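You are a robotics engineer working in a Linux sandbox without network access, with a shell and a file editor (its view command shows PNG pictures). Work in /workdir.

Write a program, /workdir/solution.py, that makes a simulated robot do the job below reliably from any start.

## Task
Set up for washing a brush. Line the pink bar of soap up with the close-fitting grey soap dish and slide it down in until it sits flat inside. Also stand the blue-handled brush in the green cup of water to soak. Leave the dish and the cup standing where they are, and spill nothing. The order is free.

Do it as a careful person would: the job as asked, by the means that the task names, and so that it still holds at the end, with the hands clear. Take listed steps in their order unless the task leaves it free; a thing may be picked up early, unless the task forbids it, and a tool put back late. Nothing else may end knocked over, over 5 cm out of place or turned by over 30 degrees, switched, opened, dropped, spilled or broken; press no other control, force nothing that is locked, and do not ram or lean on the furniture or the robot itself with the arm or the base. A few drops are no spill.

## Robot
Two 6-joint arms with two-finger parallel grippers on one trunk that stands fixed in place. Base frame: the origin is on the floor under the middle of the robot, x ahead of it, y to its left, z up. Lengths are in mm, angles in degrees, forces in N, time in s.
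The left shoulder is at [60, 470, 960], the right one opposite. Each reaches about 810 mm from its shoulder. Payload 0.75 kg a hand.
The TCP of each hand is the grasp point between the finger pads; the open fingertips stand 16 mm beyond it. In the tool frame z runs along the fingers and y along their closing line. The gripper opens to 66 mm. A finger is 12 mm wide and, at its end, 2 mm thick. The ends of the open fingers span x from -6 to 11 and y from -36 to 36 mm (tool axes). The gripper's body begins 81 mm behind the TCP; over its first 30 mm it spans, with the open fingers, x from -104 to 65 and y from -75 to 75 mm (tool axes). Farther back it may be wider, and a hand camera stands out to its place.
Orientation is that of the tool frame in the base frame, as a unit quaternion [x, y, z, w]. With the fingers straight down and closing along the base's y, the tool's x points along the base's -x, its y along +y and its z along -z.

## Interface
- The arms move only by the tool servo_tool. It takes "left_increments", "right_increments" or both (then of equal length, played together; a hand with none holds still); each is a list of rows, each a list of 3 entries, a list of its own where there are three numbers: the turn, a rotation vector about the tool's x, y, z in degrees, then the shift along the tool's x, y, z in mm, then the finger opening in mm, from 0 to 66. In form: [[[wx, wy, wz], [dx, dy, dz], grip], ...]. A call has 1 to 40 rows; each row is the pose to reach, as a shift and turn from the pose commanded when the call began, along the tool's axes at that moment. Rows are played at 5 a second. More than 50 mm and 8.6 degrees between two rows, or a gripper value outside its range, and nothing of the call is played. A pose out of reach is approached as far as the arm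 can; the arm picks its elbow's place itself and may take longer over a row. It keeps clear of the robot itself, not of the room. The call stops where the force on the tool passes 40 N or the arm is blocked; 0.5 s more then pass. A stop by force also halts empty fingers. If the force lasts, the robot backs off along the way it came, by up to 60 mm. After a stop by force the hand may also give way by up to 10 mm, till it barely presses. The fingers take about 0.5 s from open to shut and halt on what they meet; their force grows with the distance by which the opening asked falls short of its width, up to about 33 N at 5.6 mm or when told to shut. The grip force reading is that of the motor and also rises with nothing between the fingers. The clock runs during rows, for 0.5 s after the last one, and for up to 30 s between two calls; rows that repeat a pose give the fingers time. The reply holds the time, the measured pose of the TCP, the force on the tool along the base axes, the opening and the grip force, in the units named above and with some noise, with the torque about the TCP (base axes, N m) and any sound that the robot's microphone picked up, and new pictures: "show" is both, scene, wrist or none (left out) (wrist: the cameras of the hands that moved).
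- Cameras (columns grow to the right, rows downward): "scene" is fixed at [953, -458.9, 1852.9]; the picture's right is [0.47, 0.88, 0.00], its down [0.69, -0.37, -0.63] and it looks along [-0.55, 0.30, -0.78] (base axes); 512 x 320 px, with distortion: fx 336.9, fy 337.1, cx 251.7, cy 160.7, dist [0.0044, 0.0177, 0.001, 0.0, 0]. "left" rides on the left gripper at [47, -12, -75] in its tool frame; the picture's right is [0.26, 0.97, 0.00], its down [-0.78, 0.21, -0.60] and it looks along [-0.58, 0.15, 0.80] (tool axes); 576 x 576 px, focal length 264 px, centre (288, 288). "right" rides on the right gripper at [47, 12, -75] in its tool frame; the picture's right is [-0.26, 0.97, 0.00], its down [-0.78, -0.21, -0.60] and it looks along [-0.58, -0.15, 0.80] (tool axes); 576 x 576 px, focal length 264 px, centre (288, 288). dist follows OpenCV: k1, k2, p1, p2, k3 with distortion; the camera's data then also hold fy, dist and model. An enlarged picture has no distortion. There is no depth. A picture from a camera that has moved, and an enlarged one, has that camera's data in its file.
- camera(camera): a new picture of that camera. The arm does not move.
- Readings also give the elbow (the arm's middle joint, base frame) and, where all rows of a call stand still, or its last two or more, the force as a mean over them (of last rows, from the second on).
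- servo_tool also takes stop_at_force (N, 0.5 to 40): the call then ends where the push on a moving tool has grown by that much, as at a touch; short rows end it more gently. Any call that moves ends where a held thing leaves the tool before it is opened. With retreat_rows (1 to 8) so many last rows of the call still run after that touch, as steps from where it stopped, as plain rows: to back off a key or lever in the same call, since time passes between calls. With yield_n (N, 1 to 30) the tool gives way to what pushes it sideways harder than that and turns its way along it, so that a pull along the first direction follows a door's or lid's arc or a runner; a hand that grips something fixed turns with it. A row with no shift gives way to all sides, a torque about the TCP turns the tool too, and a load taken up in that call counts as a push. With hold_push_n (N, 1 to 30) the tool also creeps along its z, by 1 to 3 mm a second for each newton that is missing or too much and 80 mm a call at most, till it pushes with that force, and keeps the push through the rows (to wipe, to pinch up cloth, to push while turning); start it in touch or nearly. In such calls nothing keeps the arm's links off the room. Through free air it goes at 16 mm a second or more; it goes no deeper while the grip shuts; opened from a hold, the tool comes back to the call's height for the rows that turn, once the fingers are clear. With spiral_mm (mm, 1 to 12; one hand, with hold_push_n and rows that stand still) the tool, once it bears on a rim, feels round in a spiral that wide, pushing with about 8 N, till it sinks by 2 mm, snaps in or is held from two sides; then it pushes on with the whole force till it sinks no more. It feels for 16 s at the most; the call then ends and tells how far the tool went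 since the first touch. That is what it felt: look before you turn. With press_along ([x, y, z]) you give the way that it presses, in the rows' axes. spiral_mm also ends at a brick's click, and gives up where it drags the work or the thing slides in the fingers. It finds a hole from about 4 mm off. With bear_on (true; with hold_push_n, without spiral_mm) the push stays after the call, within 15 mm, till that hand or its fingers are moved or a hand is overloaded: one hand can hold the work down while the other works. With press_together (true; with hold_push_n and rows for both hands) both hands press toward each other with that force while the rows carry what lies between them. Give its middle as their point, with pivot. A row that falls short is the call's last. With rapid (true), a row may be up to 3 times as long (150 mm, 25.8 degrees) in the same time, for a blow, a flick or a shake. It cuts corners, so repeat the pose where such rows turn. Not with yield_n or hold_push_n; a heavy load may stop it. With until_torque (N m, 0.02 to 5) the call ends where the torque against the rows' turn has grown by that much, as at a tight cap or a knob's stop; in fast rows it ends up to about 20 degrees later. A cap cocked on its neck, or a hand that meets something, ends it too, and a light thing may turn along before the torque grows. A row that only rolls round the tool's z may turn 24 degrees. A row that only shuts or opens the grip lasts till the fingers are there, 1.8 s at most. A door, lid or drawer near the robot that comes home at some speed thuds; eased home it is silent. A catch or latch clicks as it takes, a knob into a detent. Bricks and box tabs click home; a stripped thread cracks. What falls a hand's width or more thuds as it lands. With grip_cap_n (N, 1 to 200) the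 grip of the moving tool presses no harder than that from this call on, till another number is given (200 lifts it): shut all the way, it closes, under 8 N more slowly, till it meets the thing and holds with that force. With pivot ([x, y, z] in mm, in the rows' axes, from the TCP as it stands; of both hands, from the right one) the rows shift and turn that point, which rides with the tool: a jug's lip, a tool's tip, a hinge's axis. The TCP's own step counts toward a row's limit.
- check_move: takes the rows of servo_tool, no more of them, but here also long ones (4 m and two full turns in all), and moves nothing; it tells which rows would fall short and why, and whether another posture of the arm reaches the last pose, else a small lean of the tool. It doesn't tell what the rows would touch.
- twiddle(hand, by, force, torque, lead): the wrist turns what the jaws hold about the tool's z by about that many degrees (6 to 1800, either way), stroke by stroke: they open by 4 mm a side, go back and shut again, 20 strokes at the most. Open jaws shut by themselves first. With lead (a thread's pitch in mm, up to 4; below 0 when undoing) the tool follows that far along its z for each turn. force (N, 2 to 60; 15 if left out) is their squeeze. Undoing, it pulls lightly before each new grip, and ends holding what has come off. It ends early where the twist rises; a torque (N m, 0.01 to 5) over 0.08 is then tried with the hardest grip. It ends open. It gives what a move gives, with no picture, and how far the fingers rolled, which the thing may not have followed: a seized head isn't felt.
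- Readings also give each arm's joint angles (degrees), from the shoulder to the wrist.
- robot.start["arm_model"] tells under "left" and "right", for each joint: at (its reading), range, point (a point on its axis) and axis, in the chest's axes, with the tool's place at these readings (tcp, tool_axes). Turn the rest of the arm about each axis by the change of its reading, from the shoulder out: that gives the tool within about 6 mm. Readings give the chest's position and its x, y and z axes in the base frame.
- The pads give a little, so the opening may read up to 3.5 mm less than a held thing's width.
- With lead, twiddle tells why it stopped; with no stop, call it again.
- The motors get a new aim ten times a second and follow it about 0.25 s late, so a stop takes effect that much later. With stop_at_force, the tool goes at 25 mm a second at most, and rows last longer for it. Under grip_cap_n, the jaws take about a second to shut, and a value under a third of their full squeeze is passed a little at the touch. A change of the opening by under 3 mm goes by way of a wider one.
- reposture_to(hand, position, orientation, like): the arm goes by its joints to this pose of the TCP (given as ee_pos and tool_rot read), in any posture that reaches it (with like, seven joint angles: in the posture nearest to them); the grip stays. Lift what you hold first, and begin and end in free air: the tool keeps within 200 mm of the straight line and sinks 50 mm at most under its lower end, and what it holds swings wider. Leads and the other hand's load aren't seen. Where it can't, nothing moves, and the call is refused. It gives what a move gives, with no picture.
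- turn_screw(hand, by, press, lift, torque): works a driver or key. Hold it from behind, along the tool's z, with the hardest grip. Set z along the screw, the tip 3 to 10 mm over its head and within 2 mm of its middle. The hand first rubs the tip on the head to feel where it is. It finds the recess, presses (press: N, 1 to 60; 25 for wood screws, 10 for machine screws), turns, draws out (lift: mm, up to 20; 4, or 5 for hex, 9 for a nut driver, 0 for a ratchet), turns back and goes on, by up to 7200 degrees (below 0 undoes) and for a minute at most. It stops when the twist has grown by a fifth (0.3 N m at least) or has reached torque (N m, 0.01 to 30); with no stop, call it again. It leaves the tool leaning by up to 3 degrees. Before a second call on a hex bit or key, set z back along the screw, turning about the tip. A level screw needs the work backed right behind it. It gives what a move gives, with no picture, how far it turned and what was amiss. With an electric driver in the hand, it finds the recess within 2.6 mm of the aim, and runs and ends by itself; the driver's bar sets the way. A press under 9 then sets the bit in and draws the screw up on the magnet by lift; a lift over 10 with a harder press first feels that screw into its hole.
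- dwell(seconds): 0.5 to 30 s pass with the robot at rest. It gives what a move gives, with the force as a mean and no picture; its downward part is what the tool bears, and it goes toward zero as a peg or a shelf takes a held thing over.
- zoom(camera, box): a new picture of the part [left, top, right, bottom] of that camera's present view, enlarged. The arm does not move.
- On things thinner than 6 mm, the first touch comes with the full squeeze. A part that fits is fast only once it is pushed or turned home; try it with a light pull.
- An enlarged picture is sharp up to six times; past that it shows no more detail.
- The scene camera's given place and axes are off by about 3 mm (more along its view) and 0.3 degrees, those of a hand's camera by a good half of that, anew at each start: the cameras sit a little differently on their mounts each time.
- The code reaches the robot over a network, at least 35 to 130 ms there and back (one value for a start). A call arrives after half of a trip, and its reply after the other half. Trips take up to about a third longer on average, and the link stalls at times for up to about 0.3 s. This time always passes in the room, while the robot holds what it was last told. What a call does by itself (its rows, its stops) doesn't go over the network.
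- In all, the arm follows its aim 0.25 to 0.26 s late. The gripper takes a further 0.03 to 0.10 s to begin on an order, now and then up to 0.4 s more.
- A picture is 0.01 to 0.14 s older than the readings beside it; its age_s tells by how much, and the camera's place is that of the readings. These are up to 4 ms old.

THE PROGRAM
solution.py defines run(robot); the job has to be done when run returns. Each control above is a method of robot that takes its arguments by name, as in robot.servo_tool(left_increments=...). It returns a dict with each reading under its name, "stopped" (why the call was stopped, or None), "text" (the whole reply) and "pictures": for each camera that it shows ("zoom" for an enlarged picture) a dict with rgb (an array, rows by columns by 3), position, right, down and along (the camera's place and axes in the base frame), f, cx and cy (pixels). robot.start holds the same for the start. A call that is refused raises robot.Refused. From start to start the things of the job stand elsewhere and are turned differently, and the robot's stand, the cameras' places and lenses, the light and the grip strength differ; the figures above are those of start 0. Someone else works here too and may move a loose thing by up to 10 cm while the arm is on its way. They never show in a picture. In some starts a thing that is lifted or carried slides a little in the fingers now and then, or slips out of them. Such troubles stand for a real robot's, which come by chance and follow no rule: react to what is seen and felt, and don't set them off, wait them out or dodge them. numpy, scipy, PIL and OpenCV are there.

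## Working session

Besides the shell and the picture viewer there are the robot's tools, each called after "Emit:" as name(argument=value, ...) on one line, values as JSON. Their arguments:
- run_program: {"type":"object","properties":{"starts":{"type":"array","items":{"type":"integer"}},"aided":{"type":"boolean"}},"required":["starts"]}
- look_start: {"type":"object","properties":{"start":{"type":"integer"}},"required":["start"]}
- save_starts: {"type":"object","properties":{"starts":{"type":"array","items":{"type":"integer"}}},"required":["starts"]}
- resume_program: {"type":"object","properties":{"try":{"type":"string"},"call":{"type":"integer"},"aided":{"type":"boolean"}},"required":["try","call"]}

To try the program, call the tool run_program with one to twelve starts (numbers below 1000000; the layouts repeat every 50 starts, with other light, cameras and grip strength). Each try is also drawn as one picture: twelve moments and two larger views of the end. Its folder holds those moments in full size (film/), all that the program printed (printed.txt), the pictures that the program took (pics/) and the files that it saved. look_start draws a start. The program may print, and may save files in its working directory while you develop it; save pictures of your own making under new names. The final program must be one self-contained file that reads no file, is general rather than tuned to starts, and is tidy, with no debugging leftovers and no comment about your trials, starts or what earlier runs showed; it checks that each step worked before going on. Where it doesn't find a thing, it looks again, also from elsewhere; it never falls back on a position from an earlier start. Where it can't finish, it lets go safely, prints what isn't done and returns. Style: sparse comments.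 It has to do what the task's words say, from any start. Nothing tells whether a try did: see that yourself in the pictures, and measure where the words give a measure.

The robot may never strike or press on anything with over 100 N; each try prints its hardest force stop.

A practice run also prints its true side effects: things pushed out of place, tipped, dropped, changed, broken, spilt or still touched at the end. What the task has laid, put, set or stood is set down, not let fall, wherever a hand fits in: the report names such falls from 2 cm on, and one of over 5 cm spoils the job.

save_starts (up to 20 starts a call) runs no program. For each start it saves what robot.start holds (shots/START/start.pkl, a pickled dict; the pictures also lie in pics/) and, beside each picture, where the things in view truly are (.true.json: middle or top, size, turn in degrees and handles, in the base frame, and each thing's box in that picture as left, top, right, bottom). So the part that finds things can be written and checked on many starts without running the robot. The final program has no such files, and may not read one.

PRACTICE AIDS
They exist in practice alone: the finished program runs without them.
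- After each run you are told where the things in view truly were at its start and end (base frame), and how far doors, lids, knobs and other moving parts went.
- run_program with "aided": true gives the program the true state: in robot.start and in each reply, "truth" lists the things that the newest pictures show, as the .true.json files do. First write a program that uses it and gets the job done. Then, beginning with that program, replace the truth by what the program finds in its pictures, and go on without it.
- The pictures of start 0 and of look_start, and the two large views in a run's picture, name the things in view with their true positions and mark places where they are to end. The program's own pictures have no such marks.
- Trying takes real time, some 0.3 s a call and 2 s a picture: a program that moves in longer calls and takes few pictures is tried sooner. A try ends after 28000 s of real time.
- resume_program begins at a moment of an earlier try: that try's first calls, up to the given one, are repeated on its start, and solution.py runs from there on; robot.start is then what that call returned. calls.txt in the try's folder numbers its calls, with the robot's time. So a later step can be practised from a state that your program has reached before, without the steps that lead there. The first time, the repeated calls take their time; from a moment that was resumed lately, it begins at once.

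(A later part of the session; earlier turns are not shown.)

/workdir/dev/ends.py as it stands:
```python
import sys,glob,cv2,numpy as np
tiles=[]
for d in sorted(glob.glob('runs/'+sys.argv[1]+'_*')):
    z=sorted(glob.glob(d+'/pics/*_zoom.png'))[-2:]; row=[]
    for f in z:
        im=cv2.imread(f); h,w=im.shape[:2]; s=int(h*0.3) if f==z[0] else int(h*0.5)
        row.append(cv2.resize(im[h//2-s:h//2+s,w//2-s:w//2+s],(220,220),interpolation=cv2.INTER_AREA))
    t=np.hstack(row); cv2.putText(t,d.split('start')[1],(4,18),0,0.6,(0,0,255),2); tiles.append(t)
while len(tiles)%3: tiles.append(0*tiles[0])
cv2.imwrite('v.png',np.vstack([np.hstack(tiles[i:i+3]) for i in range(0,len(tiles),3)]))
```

Emit:
run_program(starts=[2113,2121,2122,2123,2124,2125,2126,2127,2128,2129,2130,2131])

```text
start 2113: the program ran to its end; ended at 213 s after 175 calls; force stops 0; side effects: none; picture: runs/069_start2113/film.png
truly, at the start (base frame, mm): brush soap middle [502.0, -192.0, 875.0], turned -74.0 degrees; soap dish top [538.0, -3.0, 870.0], turned 81.0 degrees; blue flat brush middle [343.0, 200.0, 866.0], turned -101.0 degrees; mixing cup middle [439.0, 368.0, 910.0], turned -159.0 degrees; blue flat brush bristles middle [323.0, 97.0, 864.0], turned to 0.4 degrees (shut 0.0, open 55.0); soap dish middle [538.0, -3.0, 872.0], turned 81.0 degrees
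truly, at the end (base frame, mm): brush soap middle [537.0, -2.0, 884.0], turned 81.0 degrees; soap dish top [537.0, -3.0, 870.0], turned 80.0 degrees; blue flat brush middle [439.0, 335.0, 973.0], turned 87.0 degrees; mixing cup middle [439.0, 368.0, 910.0], turned -159.0 degrees; wide flat brush middle [620.0, -498.0, 866.0], turned 83.0 degrees
truly, parts that move: blue flat brush bristles turns from 0 (shut) to 55 (open) degrees: 0.4 at the start, 0 to 0.4 on the way, 0.4 at the end; wide flat brush bristles turns from 0 (shut) to 55 (open) degrees: 0.6 at the start, 0.6 to 0.6 on the way, 0.6 at the end; mist bottle button slides from 0 (shut) to 6 (open) mm: -0 at the start, -0 to -0 on the way, -0 at the end
Working on the soap.
Setback: the soap is not where it was.
Working on the soap.
Working on the soap.
Working on the brush.
Done: the soap lies in the dish and the brush stands in the cup.

start 2121: the program ran to its end; ended at 205 s after 152 calls; force stops 0; side effects: none; picture: runs/069_start2121/film.png
truly, at the start (base frame, mm): brush soap middle [517.0, -227.0, 875.0], turned 74.0 degrees; soap dish top [537.0, -46.0, 870.0], turned 150.0 degrees; blue flat brush middle [471.0, 179.0, 866.0], turned -93.0 degrees; mixing cup middle [576.0, 109.0, 910.0], turned 43.0 degrees; blue flat brush bristles middle [465.0, 74.0, 864.0], turned to 0.4 degrees (shut 0.0, open 55.0); soap dish middle [537.0, -46.0, 872.0], turned 150.0 degrees
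truly, at the end (base frame, mm): brush soap middle [541.0, -41.0, 884.0], turned -32.0 degrees; soap dish top [536.0, -47.0, 870.0], turned 150.0 degrees; blue flat brush middle [606.0, 95.0, 972.0], turned 157.0 degrees; mixing cup middle [576.0, 109.0, 910.0], turned 43.0 degrees
truly, parts that move: blue flat brush bristles turns from 0 (shut) to 55 (open) degrees: 0.4 at the start, -0.8 to 0.4 on the way, 0.4 at the end; wide flat brush bristles turns from 0 (shut) to 55 (open) degrees: 0.6 at the start, 0.6 to 0.6 on the way, 0.6 at the end
Working on the soap.
Working on the brush.
Coming in afresh with the brush: it has moved in the fingers.
Working on the brush.
Done: the soap lies in the dish and the brush stands in the cup.

start 2122: the program ran to its end; ended at 234 s after 195 calls; force stops 0; side effects: none; picture: runs/069_start2122/film.png
truly, at the start (base frame, mm): brush soap middle [544.0, -193.0, 875.0], turned -88.0 degrees; soap dish top [513.0, -77.0, 870.0], turned -14.0 degrees; blue flat brush middle [389.0, -59.0, 866.0], turned 85.0 degrees; mixing cup middle [403.0, 189.0, 910.0], turned -118.0 degrees; blue flat brush bristles middle [398.0, 45.0, 864.0], turned to 0.4 degrees (shut 0.0, open 55.0); soap dish middle [513.0, -77.0, 872.0], turned -14.0 degrees
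truly, at the end (base frame, mm): brush soap middle [514.0, -76.0, 884.0], turned 164.0 degrees; soap dish top [513.0, -77.0, 870.0], turned -14.0 degrees; blue flat brush middle [387.0, 161.0, 972.0], turned 60.0 degrees; mixing cup middle [403.0, 189.0, 910.0], turned -117.0 degrees; wide flat brush middle [620.0, -498.0, 866.0], turned 83.0 degrees
truly, parts that move: blue flat brush bristles turns from 0 (shut) to 55 (open) degrees: 0.4 at the start, -55 to 0.5 on the way, 0.5 at the end; wide flat brush bristles turns from 0 (shut) to 55 (open) degrees: 0.6 at the start, 0.6 to 0.6 on the way, 0.6 at the end; mist bottle button slides from 0 (shut) to 6 (open) mm: -0 at the start, -0 to -0 on the way, -0 at the end
Working on the soap.
Working on the brush.
Setback: the brush is not where it was.
Working on the brush.
Working on the brush.
Setback: it slipped out.
Working on the brush.
Done: the soap lies in the dish and the brush stands in the cup.

start 2123: the program ran to its end; ended at 215 s after 170 calls; force stops 0; side effects: none; picture: runs/069_start2123/film.png
truly, at the start (base frame, mm): brush soap middle [615.0, -394.0, 875.0], turned -46.0 degrees; soap dish top [504.0, 21.0, 870.0], turned -25.0 degrees; blue flat brush middle [484.0, 148.0, 866.0], turned 170.0 degrees; mixing cup middle [613.0, 383.0, 910.0], turned 146.0 degrees; blue flat brush bristles middle [381.0, 167.0, 864.0], turned to 0.4 degrees (shut 0.0, open 55.0); soap dish middle [504.0, 21.0, 872.0], turned -25.0 degrees
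truly, at the end (base frame, mm): brush soap middle [503.0, 22.0, 884.0], turned -27.0 degrees; soap dish top [504.0, 21.0, 870.0], turned -25.0 degrees; blue flat brush middle [629.0, 354.0, 972.0], turned 120.0 degrees; mixing cup middle [613.0, 383.0, 910.0], turned 146.0 degrees
truly, parts that move: blue flat brush bristles turns from 0 (shut) to 55 (open) degrees: 0.4 at the start, -0.1 to 0.4 on the way, 0.3 at the end; wide flat brush bristles turns from 0 (shut) to 55 (open) degrees: 0.6 at the start, 0.6 to 0.6 on the way, 0.6 at the end; mist bottle button slides from 0 (shut) to 6 (open) mm: -0 at the start, -0 to -0 on the way, -0 at the end
Working on the soap.
Setback: the soap is not where it was.
Working on the soap.
Working on the soap.
Working on the brush.
Done: the soap lies in the dish and the brush stands in the cup.

start 2124: the program ran to its end; ended at 133 s after 120 calls; force stops 0; side effects: none; picture: runs/069_start2124/film.png
truly, at the start (base frame, mm): brush soap middle [451.0, -408.0, 875.0], turned 172.0 degrees; soap dish top [526.0, -49.0, 870.0], turned 52.0 degrees; blue flat brush middle [402.0, 159.0, 866.0], turned -84.0 degrees; mixing cup middle [559.0, 288.0, 910.0], turned -124.0 degrees; blue flat brush bristles middle [412.0, 55.0, 864.0], turned to 0.4 degrees (shut 0.0, open 55.0); soap dish middle [526.0, -49.0, 872.0], turned 52.0 degrees
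truly, at the end (base frame, mm): brush soap middle [526.0, -50.0, 884.0], turned -128.0 degrees; soap dish top [526.0, -49.0, 870.0], turned 52.0 degrees; blue flat brush middle [555.0, 255.0, 972.0], turned 84.0 degrees; mixing cup middle [559.0, 288.0, 910.0], turned -123.0 degrees
truly, parts that move: blue flat brush bristles turns from 0 (shut) to 55 (open) degrees: 0.4 at the start, 0 to 0.4 on the way, 0.3 at the end; wide flat brush bristles turns from 0 (shut) to 55 (open) degrees: 0.6 at the start, 0.6 to 0.6 on the way, 0.6 at the end
Working on the soap.
Working on the brush.
Setback: the brush is not where it was.
Working on the brush.
Done: the soap lies in the dish and the brush stands in the cup.

start 2125: the program ran to its end; ended at 196 s after 171 calls; force stops 0; side effects: none; picture: runs/069_start2125/film.png
truly, at the start (base frame, mm): brush soap middle [304.0, -307.0, 875.0], turned -143.0 degrees; soap dish top [355.0, -84.0, 870.0], turned 145.0 degrees; blue flat brush middle [265.0, 227.0, 866.0], turned -128.0 degrees; mixing cup middle [398.0, 169.0, 910.0], turned 160.0 degrees; blue flat brush bristles middle [200.0, 144.0, 864.0], turned to 0.4 degrees (shut 0.0, open 55.0); soap dish middle [355.0, -84.0, 872.0], turned 145.0 degrees
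truly, at the end (base frame, mm): brush soap middle [354.0, -83.0, 884.0], turned -37.0 degrees; soap dish top [355.0, -84.0, 870.0], turned 145.0 degrees; blue flat brush middle [379.0, 143.0, 972.0], turned 55.0 degrees; mixing cup middle [398.0, 169.0, 910.0], turned 160.0 degrees; wide flat brush middle [520.0, -548.0, 866.0], turned 83.0 degrees; wide flat brush bristles middle [533.0, -434.0, 866.0], turned to 0.6 degrees (shut 0.0, open 55.0); cobalt blue paint tube middle [610.0, -559.0, 871.0], turned -72.0 degrees
truly, parts that move: blue flat brush bristles turns from 0 (shut) to 55 (open) degrees: 0.4 at the start, 0 to 0.4 on the way, 0.1 at the end; wide flat brush bristles turns from 0 (shut) to 55 (open) degrees: 0.6 at the start, 0.6 to 0.6 on the way, 0.6 at the end
Working on the soap.
Setback: the soap is not where it was.
Working on the soap.
Setback: it slipped out.
Working on the soap.
Setback: it slipped out.
Working on the soap.
Working on the brush.
Done: the soap lies in the dish and the brush stands in the cup.

start 2126: the program ran to its end; ended at 139 s after 124 calls; force stops 0; side effects: none; picture: runs/069_start2126/film.png
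truly, at the start (base frame, mm): brush soap middle [519.0, -287.0, 875.0], turned -142.0 degrees; soap dish top [445.0, -74.0, 870.0], turned -157.0 degrees; blue flat brush middle [428.0, 204.0, 866.0], turned -77.0 degrees; mixing cup middle [596.0, 307.0, 910.0], turned -176.0 degrees; soap dish middle [445.0, -74.0, 872.0], turned -157.0 degrees; blue flat brush bristles middle [451.0, 102.0, 864.0], turned to 0.4 degrees (shut 0.0, open 55.0)
truly, at the end (base frame, mm): brush soap middle [446.0, -74.0, 884.0], turned -158.0 degrees; soap dish top [445.0, -74.0, 870.0], turned -157.0 degrees; blue flat brush middle [615.0, 280.0, 973.0], turned 125.0 degrees; mixing cup middle [596.0, 307.0, 910.0], turned -176.0 degrees
truly, parts that move: blue flat brush bristles turns from 0 (shut) to 55 (open) degrees: 0.4 at the start, 0 to 0.4 on the way, 0.3 at the end; wide flat brush bristles turns from 0 (shut) to 55 (open) degrees: 0.6 at the start, 0.6 to 0.6 on the way, 0.6 at the end; mist bottle button slides from 0 (shut) to 6 (open) mm: -0 at the start, -0 to -0 on the way, -0 at the end
Working on the soap.
Setback: the soap is not where it was.
Working on the soap.
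Working on the brush.
Done: the soap lies in the dish and the brush stands in the cup.

start 2127: the program ran to its end; ended at 126 s after 104 calls; force stops 0; side effects: none; picture: runs/069_start2127/film.png
truly, at the start (base frame, mm): brush soap middle [564.0, -316.0, 875.0], turned -112.0 degrees; soap dish top [514.0, 34.0, 870.0], turned -102.0 degrees; blue flat brush middle [397.0, -40.0, 866.0], turned 73.0 degrees; mixing cup middle [512.0, 319.0, 910.0], turned 81.0 degrees; blue flat brush bristles middle [428.0, 60.0, 864.0], turned to 0.4 degrees (shut 0.0, open 55.0); soap dish middle [514.0, 34.0, 872.0], turned -102.0 degrees
truly, at the end (base frame, mm): brush soap middle [515.0, 33.0, 884.0], turned -101.0 degrees; soap dish top [514.0, 34.0, 870.0], turned -102.0 degrees; blue flat brush middle [544.0, 326.0, 972.0], turned -166.0 degrees; mixing cup middle [512.0, 319.0, 910.0], turned 81.0 degrees
truly, parts that move: blue flat brush bristles turns from 0 (shut) to 55 (open) degrees: 0.4 at the start, 0 to 0.4 on the way, 0.4 at the end; wide flat brush bristles turns from 0 (shut) to 55 (open) degrees: 0.6 at the start, 0.6 to 0.6 on the way, 0.6 at the end; mist bottle button slides from 0 (shut) to 6 (open) mm: -0 at the start, -0 to -0 on the way, -0 at the end
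Working on the soap.
Working on the brush.
Done: the soap lies in the dish and the brush stands in the cup.

start 2128: the program ran to its end; ended at 118 s after 100 calls; force stops 0; side effects: none; picture: runs/069_start2128/film.png
truly, at the start (base frame, mm): brush soap middle [416.0, -265.0, 875.0], turned 120.0 degrees; soap dish top [529.0, -205.0, 870.0], turned -93.0 degrees; blue flat brush middle [436.0, -5.0, 866.0], turned 85.0 degrees; mixing cup middle [508.0, 190.0, 910.0], turned 65.0 degrees; soap dish middle [529.0, -205.0, 872.0], turned -93.0 degrees
truly, at the end (base frame, mm): brush soap middle [530.0, -205.0, 884.0], turned -91.0 degrees; soap dish top [529.0, -205.0, 870.0], turned -93.0 degrees; blue flat brush middle [511.0, 157.0, 972.0], turned 96.0 degrees; mixing cup middle [508.0, 190.0, 910.0], turned 65.0 degrees
truly, parts that move: wide flat brush bristles turns from 0 (shut) to 55 (open) degrees: 0.6 at the start, 0.6 to 0.6 on the way, 0.6 at the end; blue flat brush bristles turns from 0 (shut) to 55 (open) degrees: 0.4 at the start, 0 to 0.4 on the way, 0.3 at the end
Working on the soap.
Working on the brush.
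Done: the soap lies in the dish and the brush stands in the cup.

start 2129: the program ran to its end; ended at 231 s after 171 calls; force stops 0; side effects: none; picture: runs/069_start2129/film.png
truly, at the start (base frame, mm): brush soap middle [416.0, -266.0, 875.0], turned 72.0 degrees; soap dish top [543.0, 95.0, 870.0], turned -50.0 degrees; blue flat brush middle [413.0, 4.0, 866.0], turned 70.0 degrees; mixing cup middle [501.0, 389.0, 910.0], turned -4.0 degrees; blue flat brush bristles middle [447.0, 103.0, 864.0], turned to 0.4 degrees (shut 0.0, open 55.0); soap dish middle [543.0, 95.0, 872.0], turned -50.0 degrees
truly, at the end (base frame, mm): brush soap middle [539.0, 98.0, 884.0], turned 127.0 degrees; soap dish top [543.0, 95.0, 870.0], turned -50.0 degrees; blue flat brush middle [497.0, 356.0, 972.0], turned 83.0 degrees; mixing cup middle [501.0, 389.0, 910.0], turned -4.0 degrees
truly, parts that move: blue flat brush bristles turns from 0 (shut) to 55 (open) degrees: 0.4 at the start, 0 to 0.4 on the way, 0.3 at the end; wide flat brush bristles turns from 0 (shut) to 55 (open) degrees: 0.6 at the start, 0.6 to 0.6 on the way, 0.6 at the end
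Working on the soap.
Setback: it slipped out.
Working on the soap.
Working on the soap.
Working on the brush.
Done: the soap lies in the dish and the brush stands in the cup.

start 2130: the program ran to its end; ended at 141 s after 123 calls; force stops 0; side effects: none; picture: runs/069_start2130/film.png
truly, at the start (base frame, mm): brush soap middle [534.0, -445.0, 875.0], turned -164.0 degrees; soap dish top [496.0, -157.0, 870.0], turned -146.0 degrees; blue flat brush middle [504.0, 37.0, 866.0], turned -106.0 degrees; mixing cup middle [552.0, 312.0, 910.0], turned 108.0 degrees; soap dish middle [496.0, -157.0, 872.0], turned -146.0 degrees; blue flat brush bristles middle [475.0, -64.0, 864.0], turned to 0.4 degrees (shut 0.0, open 55.0)
truly, at the end (base frame, mm): brush soap middle [498.0, -159.0, 884.0], turned -146.0 degrees; soap dish top [496.0, -157.0, 870.0], turned -146.0 degrees; blue flat brush middle [576.0, 290.0, 972.0], turned 138.0 degrees; mixing cup middle [552.0, 312.0, 910.0], turned 108.0 degrees
truly, parts that move: blue flat brush bristles turns from 0 (shut) to 55 (open) degrees: 0.4 at the start, 0 to 0.4 on the way, 0.3 at the end; wide flat brush bristles turns from 0 (shut) to 55 (open) degrees: 0.6 at the start, 0.6 to 0.6 on the way, 0.6 at the end; mist bottle button slides from 0 (shut) to 6 (open) mm: -0 at the start, -0 to -0 on the way, -0 at the end
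Working on the soap.
Setback: the soap is not where it was.
Working on the soap.
Working on the brush.
Done: the soap lies in the dish and the brush stands in the cup.

start 2131: the program ran to its end; ended at 132 s after 119 calls; force stops 0; side effects: none; picture: runs/069_start2131/film.png
truly, at the start (base frame, mm): brush soap middle [525.0, -219.0, 875.0], turned -69.0 degrees; soap dish top [400.0, -69.0, 870.0], turned -44.0 degrees; blue flat brush middle [439.0, 68.0, 866.0], turned 158.0 degrees; mixing cup middle [489.0, 201.0, 910.0], turned 69.0 degrees; blue flat brush bristles middle [341.0, 107.0, 864.0], turned to 0.4 degrees (shut 0.0, open 55.0); soap dish middle [400.0, -69.0, 872.0], turned -44.0 degrees
truly, at the end (base frame, mm): brush soap middle [401.0, -68.0, 884.0], turned -43.0 degrees; soap dish top [400.0, -69.0, 870.0], turned -44.0 degrees; blue flat brush middle [483.0, 169.0, 972.0], turned 79.0 degrees; mixing cup middle [489.0, 201.0, 910.0], turned 69.0 degrees; wide flat brush middle [620.0, -498.0, 866.0], turned 83.0 degrees
truly, parts that move: blue flat brush bristles turns from 0 (shut) to 55 (open) degrees: 0.4 at the start, 0 to 0.4 on the way, 0.3 at the end; wide flat brush bristles turns from 0 (shut) to 55 (open) degrees: 0.6 at the start, 0.6 to 0.6 on the way, 0.6 at the end; mist bottle button slides from 0 (shut) to 6 (open) mm: -0 at the start, -0 to -0 on the way, -0 at the end
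Working on the soap.
Setback: the soap is not where it was.
Working on the soap.
Working on the brush.
Done: the soap lies in the dish and the brush stands in the cup.
```

```bash
cd /workdir && ls && wc -l solution.py && python dev/ends.py 069 && ls -la v.png
```

```text
__pycache__
build.sh
dev
lay.py
m0.png
m1.png
m2.png
m3.png
o.txt
o2.txt
pics
reach.py
replay.txt
runs
shots
solution.py
src
start0
tab.py
v.png
w.png
w0.png
w1.png
1499 solution.py
-rw-r--r-- 1 agent agent 1567278 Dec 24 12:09 v.png
```

View /workdir/v.png

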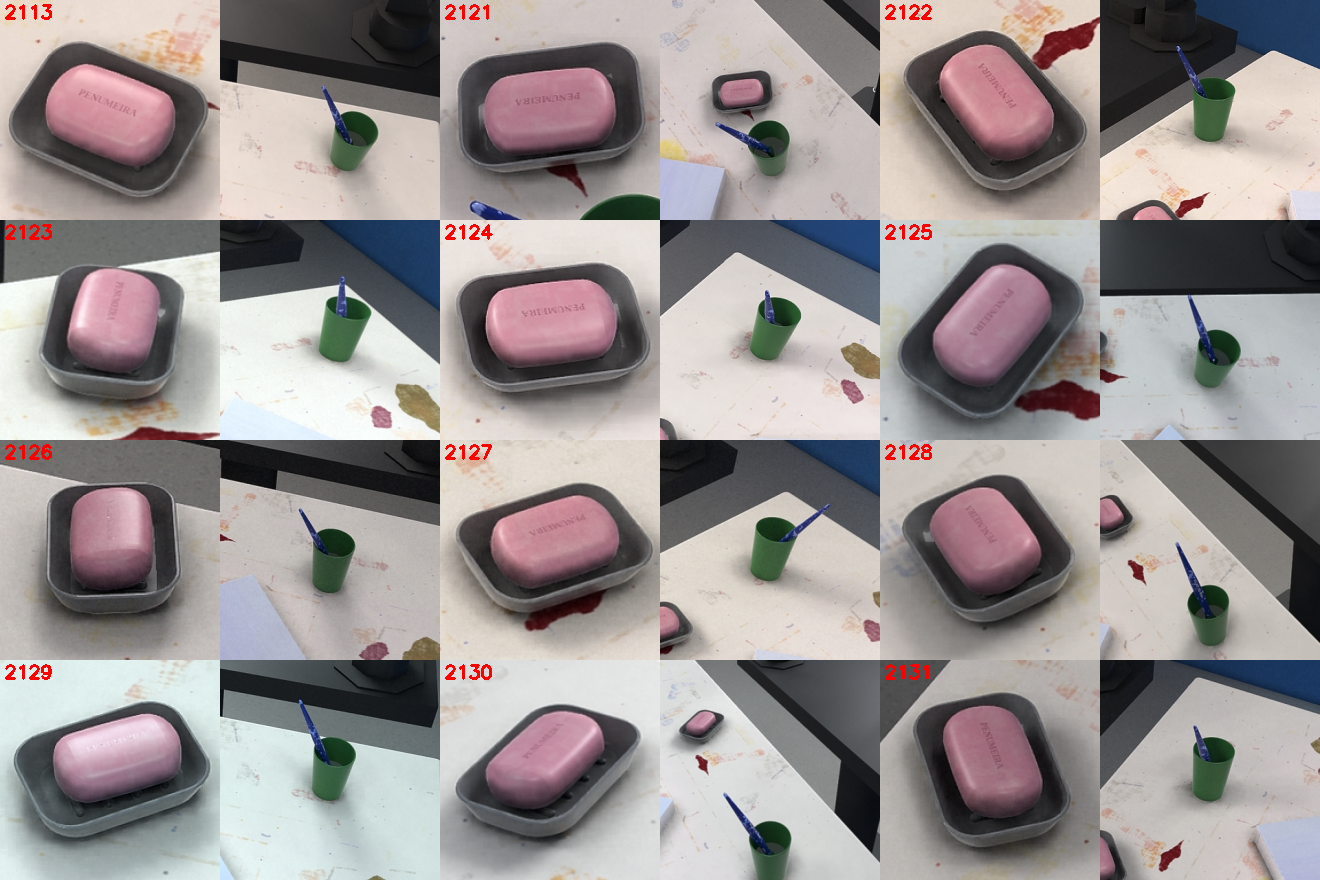

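Emit:
run_program(starts=[2132,2133,2134,2135,2136,2137,2138,2139,2140,2141,2142,2143])

```text
start 2132: the program ran to its end; ended at 140 s after 121 calls; force stops 0; side effects: none; picture: runs/070_start2132/film.png
truly, at the start (base frame, mm): brush soap middle [558.0, -432.0, 875.0], turned 105.0 degrees; soap dish top [445.0, -37.0, 870.0], turned -12.0 degrees; blue flat brush middle [408.0, 286.0, 866.0], turned -87.0 degrees; mixing cup middle [565.0, 310.0, 910.0], turned -11.0 degrees; blue flat brush bristles middle [415.0, 181.0, 864.0], turned to 0.4 degrees (shut 0.0, open 55.0); soap dish middle [445.0, -37.0, 872.0], turned -12.0 degrees
truly, at the end (base frame, mm): brush soap middle [444.0, -39.0, 884.0], turned 167.0 degrees; soap dish top [445.0, -37.0, 870.0], turned -12.0 degrees; blue flat brush middle [578.0, 280.0, 972.0], turned 115.0 degrees; mixing cup middle [565.0, 310.0, 910.0], turned -11.0 degrees
truly, parts that move: blue flat brush bristles turns from 0 (shut) to 55 (open) degrees: 0.4 at the start, 0 to 0.4 on the way, 0.3 at the end; wide flat brush bristles turns from 0 (shut) to 55 (open) degrees: 0.6 at the start, 0.6 to 0.6 on the way, 0.6 at the end; mist bottle button slides from 0 (shut) to 6 (open) mm: -0 at the start, -0 to -0 on the way, -0 at the end
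Working on the soap.
Working on the brush.
Setback: the brush is not where it was.
Working on the brush.
Done: the soap lies in the dish and the brush stands in the cup.

start 2133: the program ran to its end; ended at 167 s after 123 calls; force stops 0; side effects: none; picture: runs/070_start2133/film.png
truly, at the start (base frame, mm): brush soap middle [586.0, -222.0, 875.0], turned 72.0 degrees; soap dish top [556.0, -34.0, 870.0], turned 97.0 degrees; blue flat brush middle [438.0, 176.0, 866.0], turned -90.0 degrees; mixing cup middle [615.0, 182.0, 910.0], turned -112.0 degrees; blue flat brush bristles middle [438.0, 71.0, 864.0], turned to 0.4 degrees (shut 0.0, open 55.0); soap dish middle [556.0, -34.0, 872.0], turned 97.0 degrees
truly, at the end (base frame, mm): brush soap middle [556.0, -35.0, 884.0], turned 98.0 degrees; soap dish top [555.0, -34.0, 870.0], turned 96.0 degrees; blue flat brush middle [632.0, 154.0, 972.0], turned 121.0 degrees; mixing cup middle [615.0, 182.0, 910.0], turned -112.0 degrees
truly, parts that move: blue flat brush bristles turns from 0 (shut) to 55 (open) degrees: 0.4 at the start, 0 to 0.4 on the way, 0.4 at the end; wide flat brush bristles turns from 0 (shut) to 55 (open) degrees: 0.6 at the start, 0.6 to 0.6 on the way, 0.6 at the end; mist bottle button slides from 0 (shut) to 6 (open) mm: -0 at the start, -0 to -0 on the way, -0 at the end
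Working on the soap.
Working on the soap.
Working on the brush.
Done: the soap lies in the dish and the brush stands in the cup.

start 2134: the program ran to its end; ended at 154 s after 132 calls; force stops 0; side effects: none; picture: runs/070_start2134/film.png
truly, at the start (base frame, mm): brush soap middle [417.0, -278.0, 875.0], turned -117.0 degrees; soap dish top [424.0, -102.0, 870.0], turned -128.0 degrees; blue flat brush middle [410.0, 211.0, 866.0], turned -84.0 degrees; mixing cup middle [561.0, 152.0, 910.0], turned -103.0 degrees; blue flat brush bristles middle [422.0, 107.0, 864.0], turned to 0.4 degrees (shut 0.0, open 55.0); soap dish middle [424.0, -102.0, 872.0], turned -128.0 degrees
truly, at the end (base frame, mm): brush soap middle [422.0, -102.0, 884.0], turned -129.0 degrees; soap dish top [424.0, -102.0, 870.0], turned -128.0 degrees; blue flat brush middle [592.0, 143.0, 973.0], turned 162.0 degrees; mixing cup middle [561.0, 152.0, 910.0], turned -103.0 degrees
truly, parts that move: blue flat brush bristles turns from 0 (shut) to 55 (open) degrees: 0.4 at the start, 0 to 0.4 on the way, 0.3 at the end; wide flat brush bristles turns from 0 (shut) to 55 (open) degrees: 0.6 at the start, 0.6 to 0.6 on the way, 0.6 at the end
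Working on the soap.
Working on the brush.
Setback: it slipped out.
Working on the brush.
Done: the soap lies in the dish and the brush stands in the cup.

start 2135: the program ran to its end; ended at 292 s after 206 calls; force stops 0; side effects: none; picture: runs/070_start2135/film.png
truly, at the start (base frame, mm): brush soap middle [579.0, -139.0, 875.0], turned -10.0 degrees; soap dish top [515.0, -14.0, 870.0], turned -33.0 degrees; blue flat brush middle [437.0, 204.0, 866.0], turned 121.0 degrees; mixing cup middle [541.0, 430.0, 910.0], turned 153.0 degrees; blue flat brush bristles middle [382.0, 293.0, 864.0], turned to 0.4 degrees (shut 0.0, open 55.0); soap dish middle [515.0, -14.0, 872.0], turned -33.0 degrees
truly, at the end (base frame, mm): brush soap middle [514.0, -14.0, 884.0], turned -32.0 degrees; soap dish top [515.0, -14.0, 870.0], turned -33.0 degrees; blue flat brush middle [547.0, 398.0, 972.0], turned 102.0 degrees; mixing cup middle [541.0, 430.0, 910.0], turned 153.0 degrees
truly, parts that move: blue flat brush bristles turns from 0 (shut) to 55 (open) degrees: 0.4 at the start, 0 to 0.4 on the way, 0.3 at the end; wide flat brush bristles turns from 0 (shut) to 55 (open) degrees: 0.6 at the start, 0.6 to 0.6 on the way, 0.6 at the end; mist bottle button slides from 0 (shut) to 6 (open) mm: -0 at the start, -0 to -0 on the way, -0 at the end
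Working on the soap.
Setback: it slipped out.
Working on the soap.
Setback: it slipped out.
Working on the soap.
Working on the soap.
Working on the brush.
Done: the soap lies in the dish and the brush stands in the cup.

start 2136: the program ran to its end; ended at 185 s after 146 calls; force stops 0; side effects: none; picture: runs/070_start2136/film.png
truly, at the start (base frame, mm): brush soap middle [523.0, -197.0, 875.0], turned 153.0 degrees; soap dish top [526.0, 9.0, 870.0], turned -79.0 degrees; blue flat brush middle [404.0, 170.0, 866.0], turned -169.0 degrees; mixing cup middle [511.0, 294.0, 910.0], turned 56.0 degrees; blue flat brush bristles middle [301.0, 151.0, 864.0], turned to 0.4 degrees (shut 0.0, open 55.0); soap dish middle [526.0, 9.0, 872.0], turned -79.0 degrees; wide flat brush middle [620.0, -498.0, 866.0], turned 83.0 degrees
truly, at the end (base frame, mm): brush soap middle [528.0, 11.0, 884.0], turned -79.0 degrees; soap dish top [526.0, 9.0, 870.0], turned -79.0 degrees; blue flat brush middle [508.0, 261.0, 972.0], turned 85.0 degrees; mixing cup middle [511.0, 294.0, 910.0], turned 56.0 degrees; wide flat brush middle [620.0, -498.0, 866.0], turned 83.0 degrees
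truly, parts that move: blue flat brush bristles turns from 0 (shut) to 55 (open) degrees: 0.4 at the start, 0 to 0.4 on the way, 0.3 at the end; wide flat brush bristles turns from 0 (shut) to 55 (open) degrees: 0.6 at the start, 0.6 to 0.6 on the way, 0.6 at the end; mist bottle button slides from 0 (shut) to 6 (open) mm: -0 at the start, -0 to -0 on the way, -0 at the end
Working on the soap.
Working on the soap.
Working on the brush.
Done: the soap lies in the dish and the brush stands in the cup.

start 2137: the program ran to its end; ended at 158 s after 132 calls; force stops 0; side effects: none; picture: runs/070_start2137/film.png
truly, at the start (base frame, mm): brush soap middle [537.0, -379.0, 875.0], turned 16.0 degrees; soap dish top [525.0, -45.0, 870.0], turned -19.0 degrees; blue flat brush middle [461.0, 113.0, 866.0], turned 44.0 degrees; mixing cup middle [521.0, 362.0, 910.0], turned 57.0 degrees; blue flat brush bristles middle [537.0, 186.0, 864.0], turned to 0.4 degrees (shut 0.0, open 55.0); soap dish middle [525.0, -45.0, 872.0], turned -19.0 degrees
truly, at the end (base frame, mm): brush soap middle [524.0, -45.0, 884.0], turned -18.0 degrees; soap dish top [525.0, -45.0, 870.0], turned -19.0 degrees; blue flat brush middle [526.0, 329.0, 973.0], turned 99.0 degrees; mixing cup middle [521.0, 362.0, 910.0], turned 57.0 degrees
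truly, parts that move: blue flat brush bristles turns from 0 (shut) to 55 (open) degrees: 0.4 at the start, -1 to 0.4 on the way, 0.4 at the end; wide flat brush bristles turns from 0 (shut) to 55 (open) degrees: 0.6 at the start, 0.6 to 0.6 on the way, 0.6 at the end; mist bottle button slides from 0 (shut) to 6 (open) mm: -0 at the start, -0 to -0 on the way, -0 at the end
Working on the soap.
Setback: the soap is not where it was.
Working on the soap.
Working on the brush.
Done: the soap lies in the dish and the brush stands in the cup.

start 2138: the program ran to its end; ended at 126 s after 103 calls; force stops 0; side effects: none; picture: runs/070_start2138/film.png
truly, at the start (base frame, mm): brush soap middle [509.0, -386.0, 875.0], turned 5.0 degrees; soap dish top [408.0, -14.0, 870.0], turned -99.0 degrees; blue flat brush middle [380.0, 194.0, 866.0], turned -90.0 degrees; mixing cup middle [499.0, 220.0, 910.0], turned 40.0 degrees; blue flat brush bristles middle [380.0, 89.0, 864.0], turned to 0.4 degrees (shut 0.0, open 55.0); soap dish middle [408.0, -14.0, 872.0], turned -99.0 degrees
truly, at the end (base frame, mm): brush soap middle [409.0, -13.0, 884.0], turned -98.0 degrees; soap dish top [408.0, -14.0, 870.0], turned -99.0 degrees; blue flat brush middle [531.0, 211.0, 973.0], turned 161.0 degrees; mixing cup middle [499.0, 220.0, 910.0], turned 40.0 degrees; wide flat brush middle [620.0, -498.0, 866.0], turned 83.0 degrees
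truly, parts that move: blue flat brush bristles turns from 0 (shut) to 55 (open) degrees: 0.4 at the start, 0 to 0.4 on the way, 0.2 at the end; wide flat brush bristles turns from 0 (shut) to 55 (open) degrees: 0.6 at the start, 0.6 to 0.6 on the way, 0.6 at the end; mist bottle button slides from 0 (shut) to 6 (open) mm: -0 at the start, -0 to -0 on the way, -0 at the end
Working on the soap.
Working on the brush.
Done: the soap lies in the dish and the brush stands in the cup.

start 2139: the program ran to its end; ended at 149 s after 125 calls; force stops 0; side effects: none; picture: runs/070_start2139/film.png
truly, at the start (base frame, mm): brush soap middle [580.0, -384.0, 875.0], turned -76.0 degrees; soap dish top [529.0, -56.0, 870.0], turned 95.0 degrees; blue flat brush middle [474.0, 75.0, 866.0], turned 167.0 degrees; mixing cup middle [549.0, 249.0, 910.0], turned -176.0 degrees; blue flat brush bristles middle [371.0, 97.0, 864.0], turned to 0.4 degrees (shut 0.0, open 55.0); soap dish middle [529.0, -56.0, 872.0], turned 95.0 degrees
truly, at the end (base frame, mm): brush soap middle [528.0, -57.0, 884.0], turned -87.0 degrees; soap dish top [529.0, -56.0, 870.0], turned 95.0 degrees; blue flat brush middle [550.0, 216.0, 972.0], turned 94.0 degrees; mixing cup middle [549.0, 249.0, 910.0], turned -176.0 degrees
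truly, parts that move: blue flat brush bristles turns from 0 (shut) to 55 (open) degrees: 0.4 at the start, 0 to 0.4 on the way, 0.3 at the end; wide flat brush bristles turns from 0 (shut) to 55 (open) degrees: 0.6 at the start, 0.6 to 0.6 on the way, 0.6 at the end; mist bottle button slides from 0 (shut) to 6 (open) mm: -0 at the start, -0 to -0 on the way, -0 at the end
Working on the soap.
Setback: the soap is not where it was.
Working on the soap.
Working on the brush.
Done: the soap lies in the dish and the brush stands in the cup.

start 2140: the program ran to its end; ended at 240 s after 184 calls; force stops 0; side effects: none; picture: runs/070_start2140/film.png
truly, at the start (base frame, mm): brush soap middle [485.0, -215.0, 875.0], turned 157.0 degrees; soap dish top [473.0, -10.0, 870.0], turned 109.0 degrees; blue flat brush middle [536.0, 305.0, 866.0], turned -94.0 degrees; mixing cup middle [618.0, 112.0, 910.0], turned -58.0 degrees; soap dish middle [473.0, -10.0, 872.0], turned 109.0 degrees; blue flat brush bristles middle [530.0, 200.0, 864.0], turned to 0.4 degrees (shut 0.0, open 55.0)
truly, at the end (base frame, mm): brush soap middle [478.0, -14.0, 884.0], turned 108.0 degrees; soap dish top [471.0, -12.0, 870.0], turned 106.0 degrees; blue flat brush middle [634.0, 83.0, 973.0], turned 118.0 degrees; mixing cup middle [618.0, 112.0, 910.0], turned -58.0 degrees
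truly, parts that move: blue flat brush bristles turns from 0 (shut) to 55 (open) degrees: 0.4 at the start, 0 to 0.4 on the way, 0.4 at the end; wide flat brush bristles turns from 0 (shut) to 55 (open) degrees: 0.6 at the start, 0.6 to 0.6 on the way, 0.6 at the end
Working on the soap.
Setback: it slipped out.
Working on the soap.
Working on the soap.
Setback: it slipped out.
Working on the brush.
Setback: the brush is not where it was.
Working on the brush.
Done: the soap lies in the dish and the brush stands in the cup.

start 2141: the program ran to its end; ended at 148 s after 133 calls; force stops 0; side effects: none; picture: runs/070_start2141/film.png
truly, at the start (base frame, mm): brush soap middle [550.0, -207.0, 875.0], turned -80.0 degrees; soap dish top [469.0, -46.0, 870.0], turned 108.0 degrees; blue flat brush middle [353.0, 148.0, 866.0], turned -86.0 degrees; mixing cup middle [449.0, 352.0, 910.0], turned -27.0 degrees; blue flat brush bristles middle [361.0, 44.0, 864.0], turned to 0.4 degrees (shut 0.0, open 55.0); soap dish middle [469.0, -46.0, 872.0], turned 108.0 degrees; wide flat brush middle [620.0, -498.0, 866.0], turned 83.0 degrees
truly, at the end (base frame, mm): brush soap middle [471.0, -48.0, 884.0], turned -73.0 degrees; soap dish top [469.0, -46.0, 870.0], turned 108.0 degrees; blue flat brush middle [444.0, 320.0, 972.0], turned 82.0 degrees; mixing cup middle [449.0, 352.0, 910.0], turned -27.0 degrees; wide flat brush middle [620.0, -498.0, 866.0], turned 83.0 degrees
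truly, parts that move: blue flat brush bristles turns from 0 (shut) to 55 (open) degrees: 0.4 at the start, 0 to 0.4 on the way, 0.4 at the end; wide flat brush bristles turns from 0 (shut) to 55 (open) degrees: 0.6 at the start, 0.6 to 0.6 on the way, 0.6 at the end; mist bottle button slides from 0 (shut) to 6 (open) mm: -0 at the start, -0 to -0 on the way, -0 at the end
Working on the soap.
Setback: it slipped out.
Working on the soap.
Working on the brush.
Done: the soap lies in the dish and the brush stands in the cup.

start 2142: the program ran to its end; ended at 180 s after 146 calls; force stops 0; side effects: none; picture: runs/070_start2142/film.png
truly, at the start (base frame, mm): brush soap middle [499.0, -255.0, 875.0], turned 122.0 degrees; soap dish top [568.0, -65.0, 870.0], turned -56.0 degrees; blue flat brush middle [392.0, 109.0, 866.0], turned -100.0 degrees; mixing cup middle [581.0, 229.0, 910.0], turned -153.0 degrees; blue flat brush bristles middle [373.0, 6.0, 864.0], turned to 0.4 degrees (shut 0.0, open 55.0); soap dish middle [568.0, -65.0, 872.0], turned -56.0 degrees
truly, at the end (base frame, mm): brush soap middle [564.0, -65.0, 884.0], turned 125.0 degrees; soap dish top [568.0, -65.0, 870.0], turned -56.0 degrees; blue flat brush middle [614.0, 232.0, 972.0], turned -173.0 degrees; mixing cup middle [581.0, 229.0, 910.0], turned -153.0 degrees
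truly, parts that move: blue flat brush bristles turns from 0 (shut) to 55 (open) degrees: 0.4 at the start, 0 to 0.5 on the way, 0.5 at the end; wide flat brush bristles turns from 0 (shut) to 55 (open) degrees: 0.6 at the start, 0.6 to 0.6 on the way, 0.6 at the end
Working on the soap.
Working on the soap.
Working on the brush.
Done: the soap lies in the dish and the brush stands in the cup.

start 2143: the program ran to its end; ended at 126 s after 107 calls; force stops 0; side effects: none; picture: runs/070_start2143/film.png
truly, at the start (base frame, mm): brush soap middle [507.0, -79.0, 875.0], turned 173.0 degrees; soap dish top [382.0, -97.0, 870.0], turned -1.0 degrees; blue flat brush middle [447.0, 122.0, 866.0], turned 171.0 degrees; mixing cup middle [446.0, 306.0, 910.0], turned 95.0 degrees; blue flat brush bristles middle [343.0, 138.0, 864.0], turned to 0.4 degrees (shut 0.0, open 55.0); soap dish middle [382.0, -97.0, 872.0], turned -1.0 degrees
truly, at the end (base frame, mm): brush soap middle [383.0, -96.0, 884.0], turned 176.0 degrees; soap dish top [382.0, -96.0, 870.0], turned -2.0 degrees; blue flat brush middle [437.0, 274.0, 973.0], turned 77.0 degrees; mixing cup middle [446.0, 306.0, 910.0], turned 95.0 degrees; wide flat brush middle [620.0, -448.0, 866.0], turned 83.0 degrees
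truly, parts that move: blue flat brush bristles turns from 0 (shut) to 55 (open) degrees: 0.4 at the start, -0.4 to 0.4 on the way, 0.4 at the end; wide flat brush bristles turns from 0 (shut) to 55 (open) degrees: 0.6 at the start, 0.6 to 0.6 on the way, 0.6 at the end
Working on the soap.
Working on the brush.
Done: the soap lies in the dish and the brush stands in the cup.
```

```bash
cd /workdir && python dev/ends.py 070 && cat runs/070_start2140/printed.txt && ls runs/070_start2140 runs/070_start2140/film
```

```text
Working on the soap.
Setback: it slipped out.
Working on the soap.
Working on the soap.
Setback: it slipped out.
Working on the brush.
Setback: the brush is not where it was.
Working on the brush.
Done: the soap lies in the dish and the brush stands in the cup.
runs/070_start2140:
calls.txt
film
film.png
pics
printed.txt
solution.py

runs/070_start2140/film:
00_0s.png
01_20s.png
02_32s.png
03_53s.png
04_69s.png
05_88s.png
06_107s.png
07_128s.png
08_156s.png
09_185s.png
10_208s.png
11_240s.png
```

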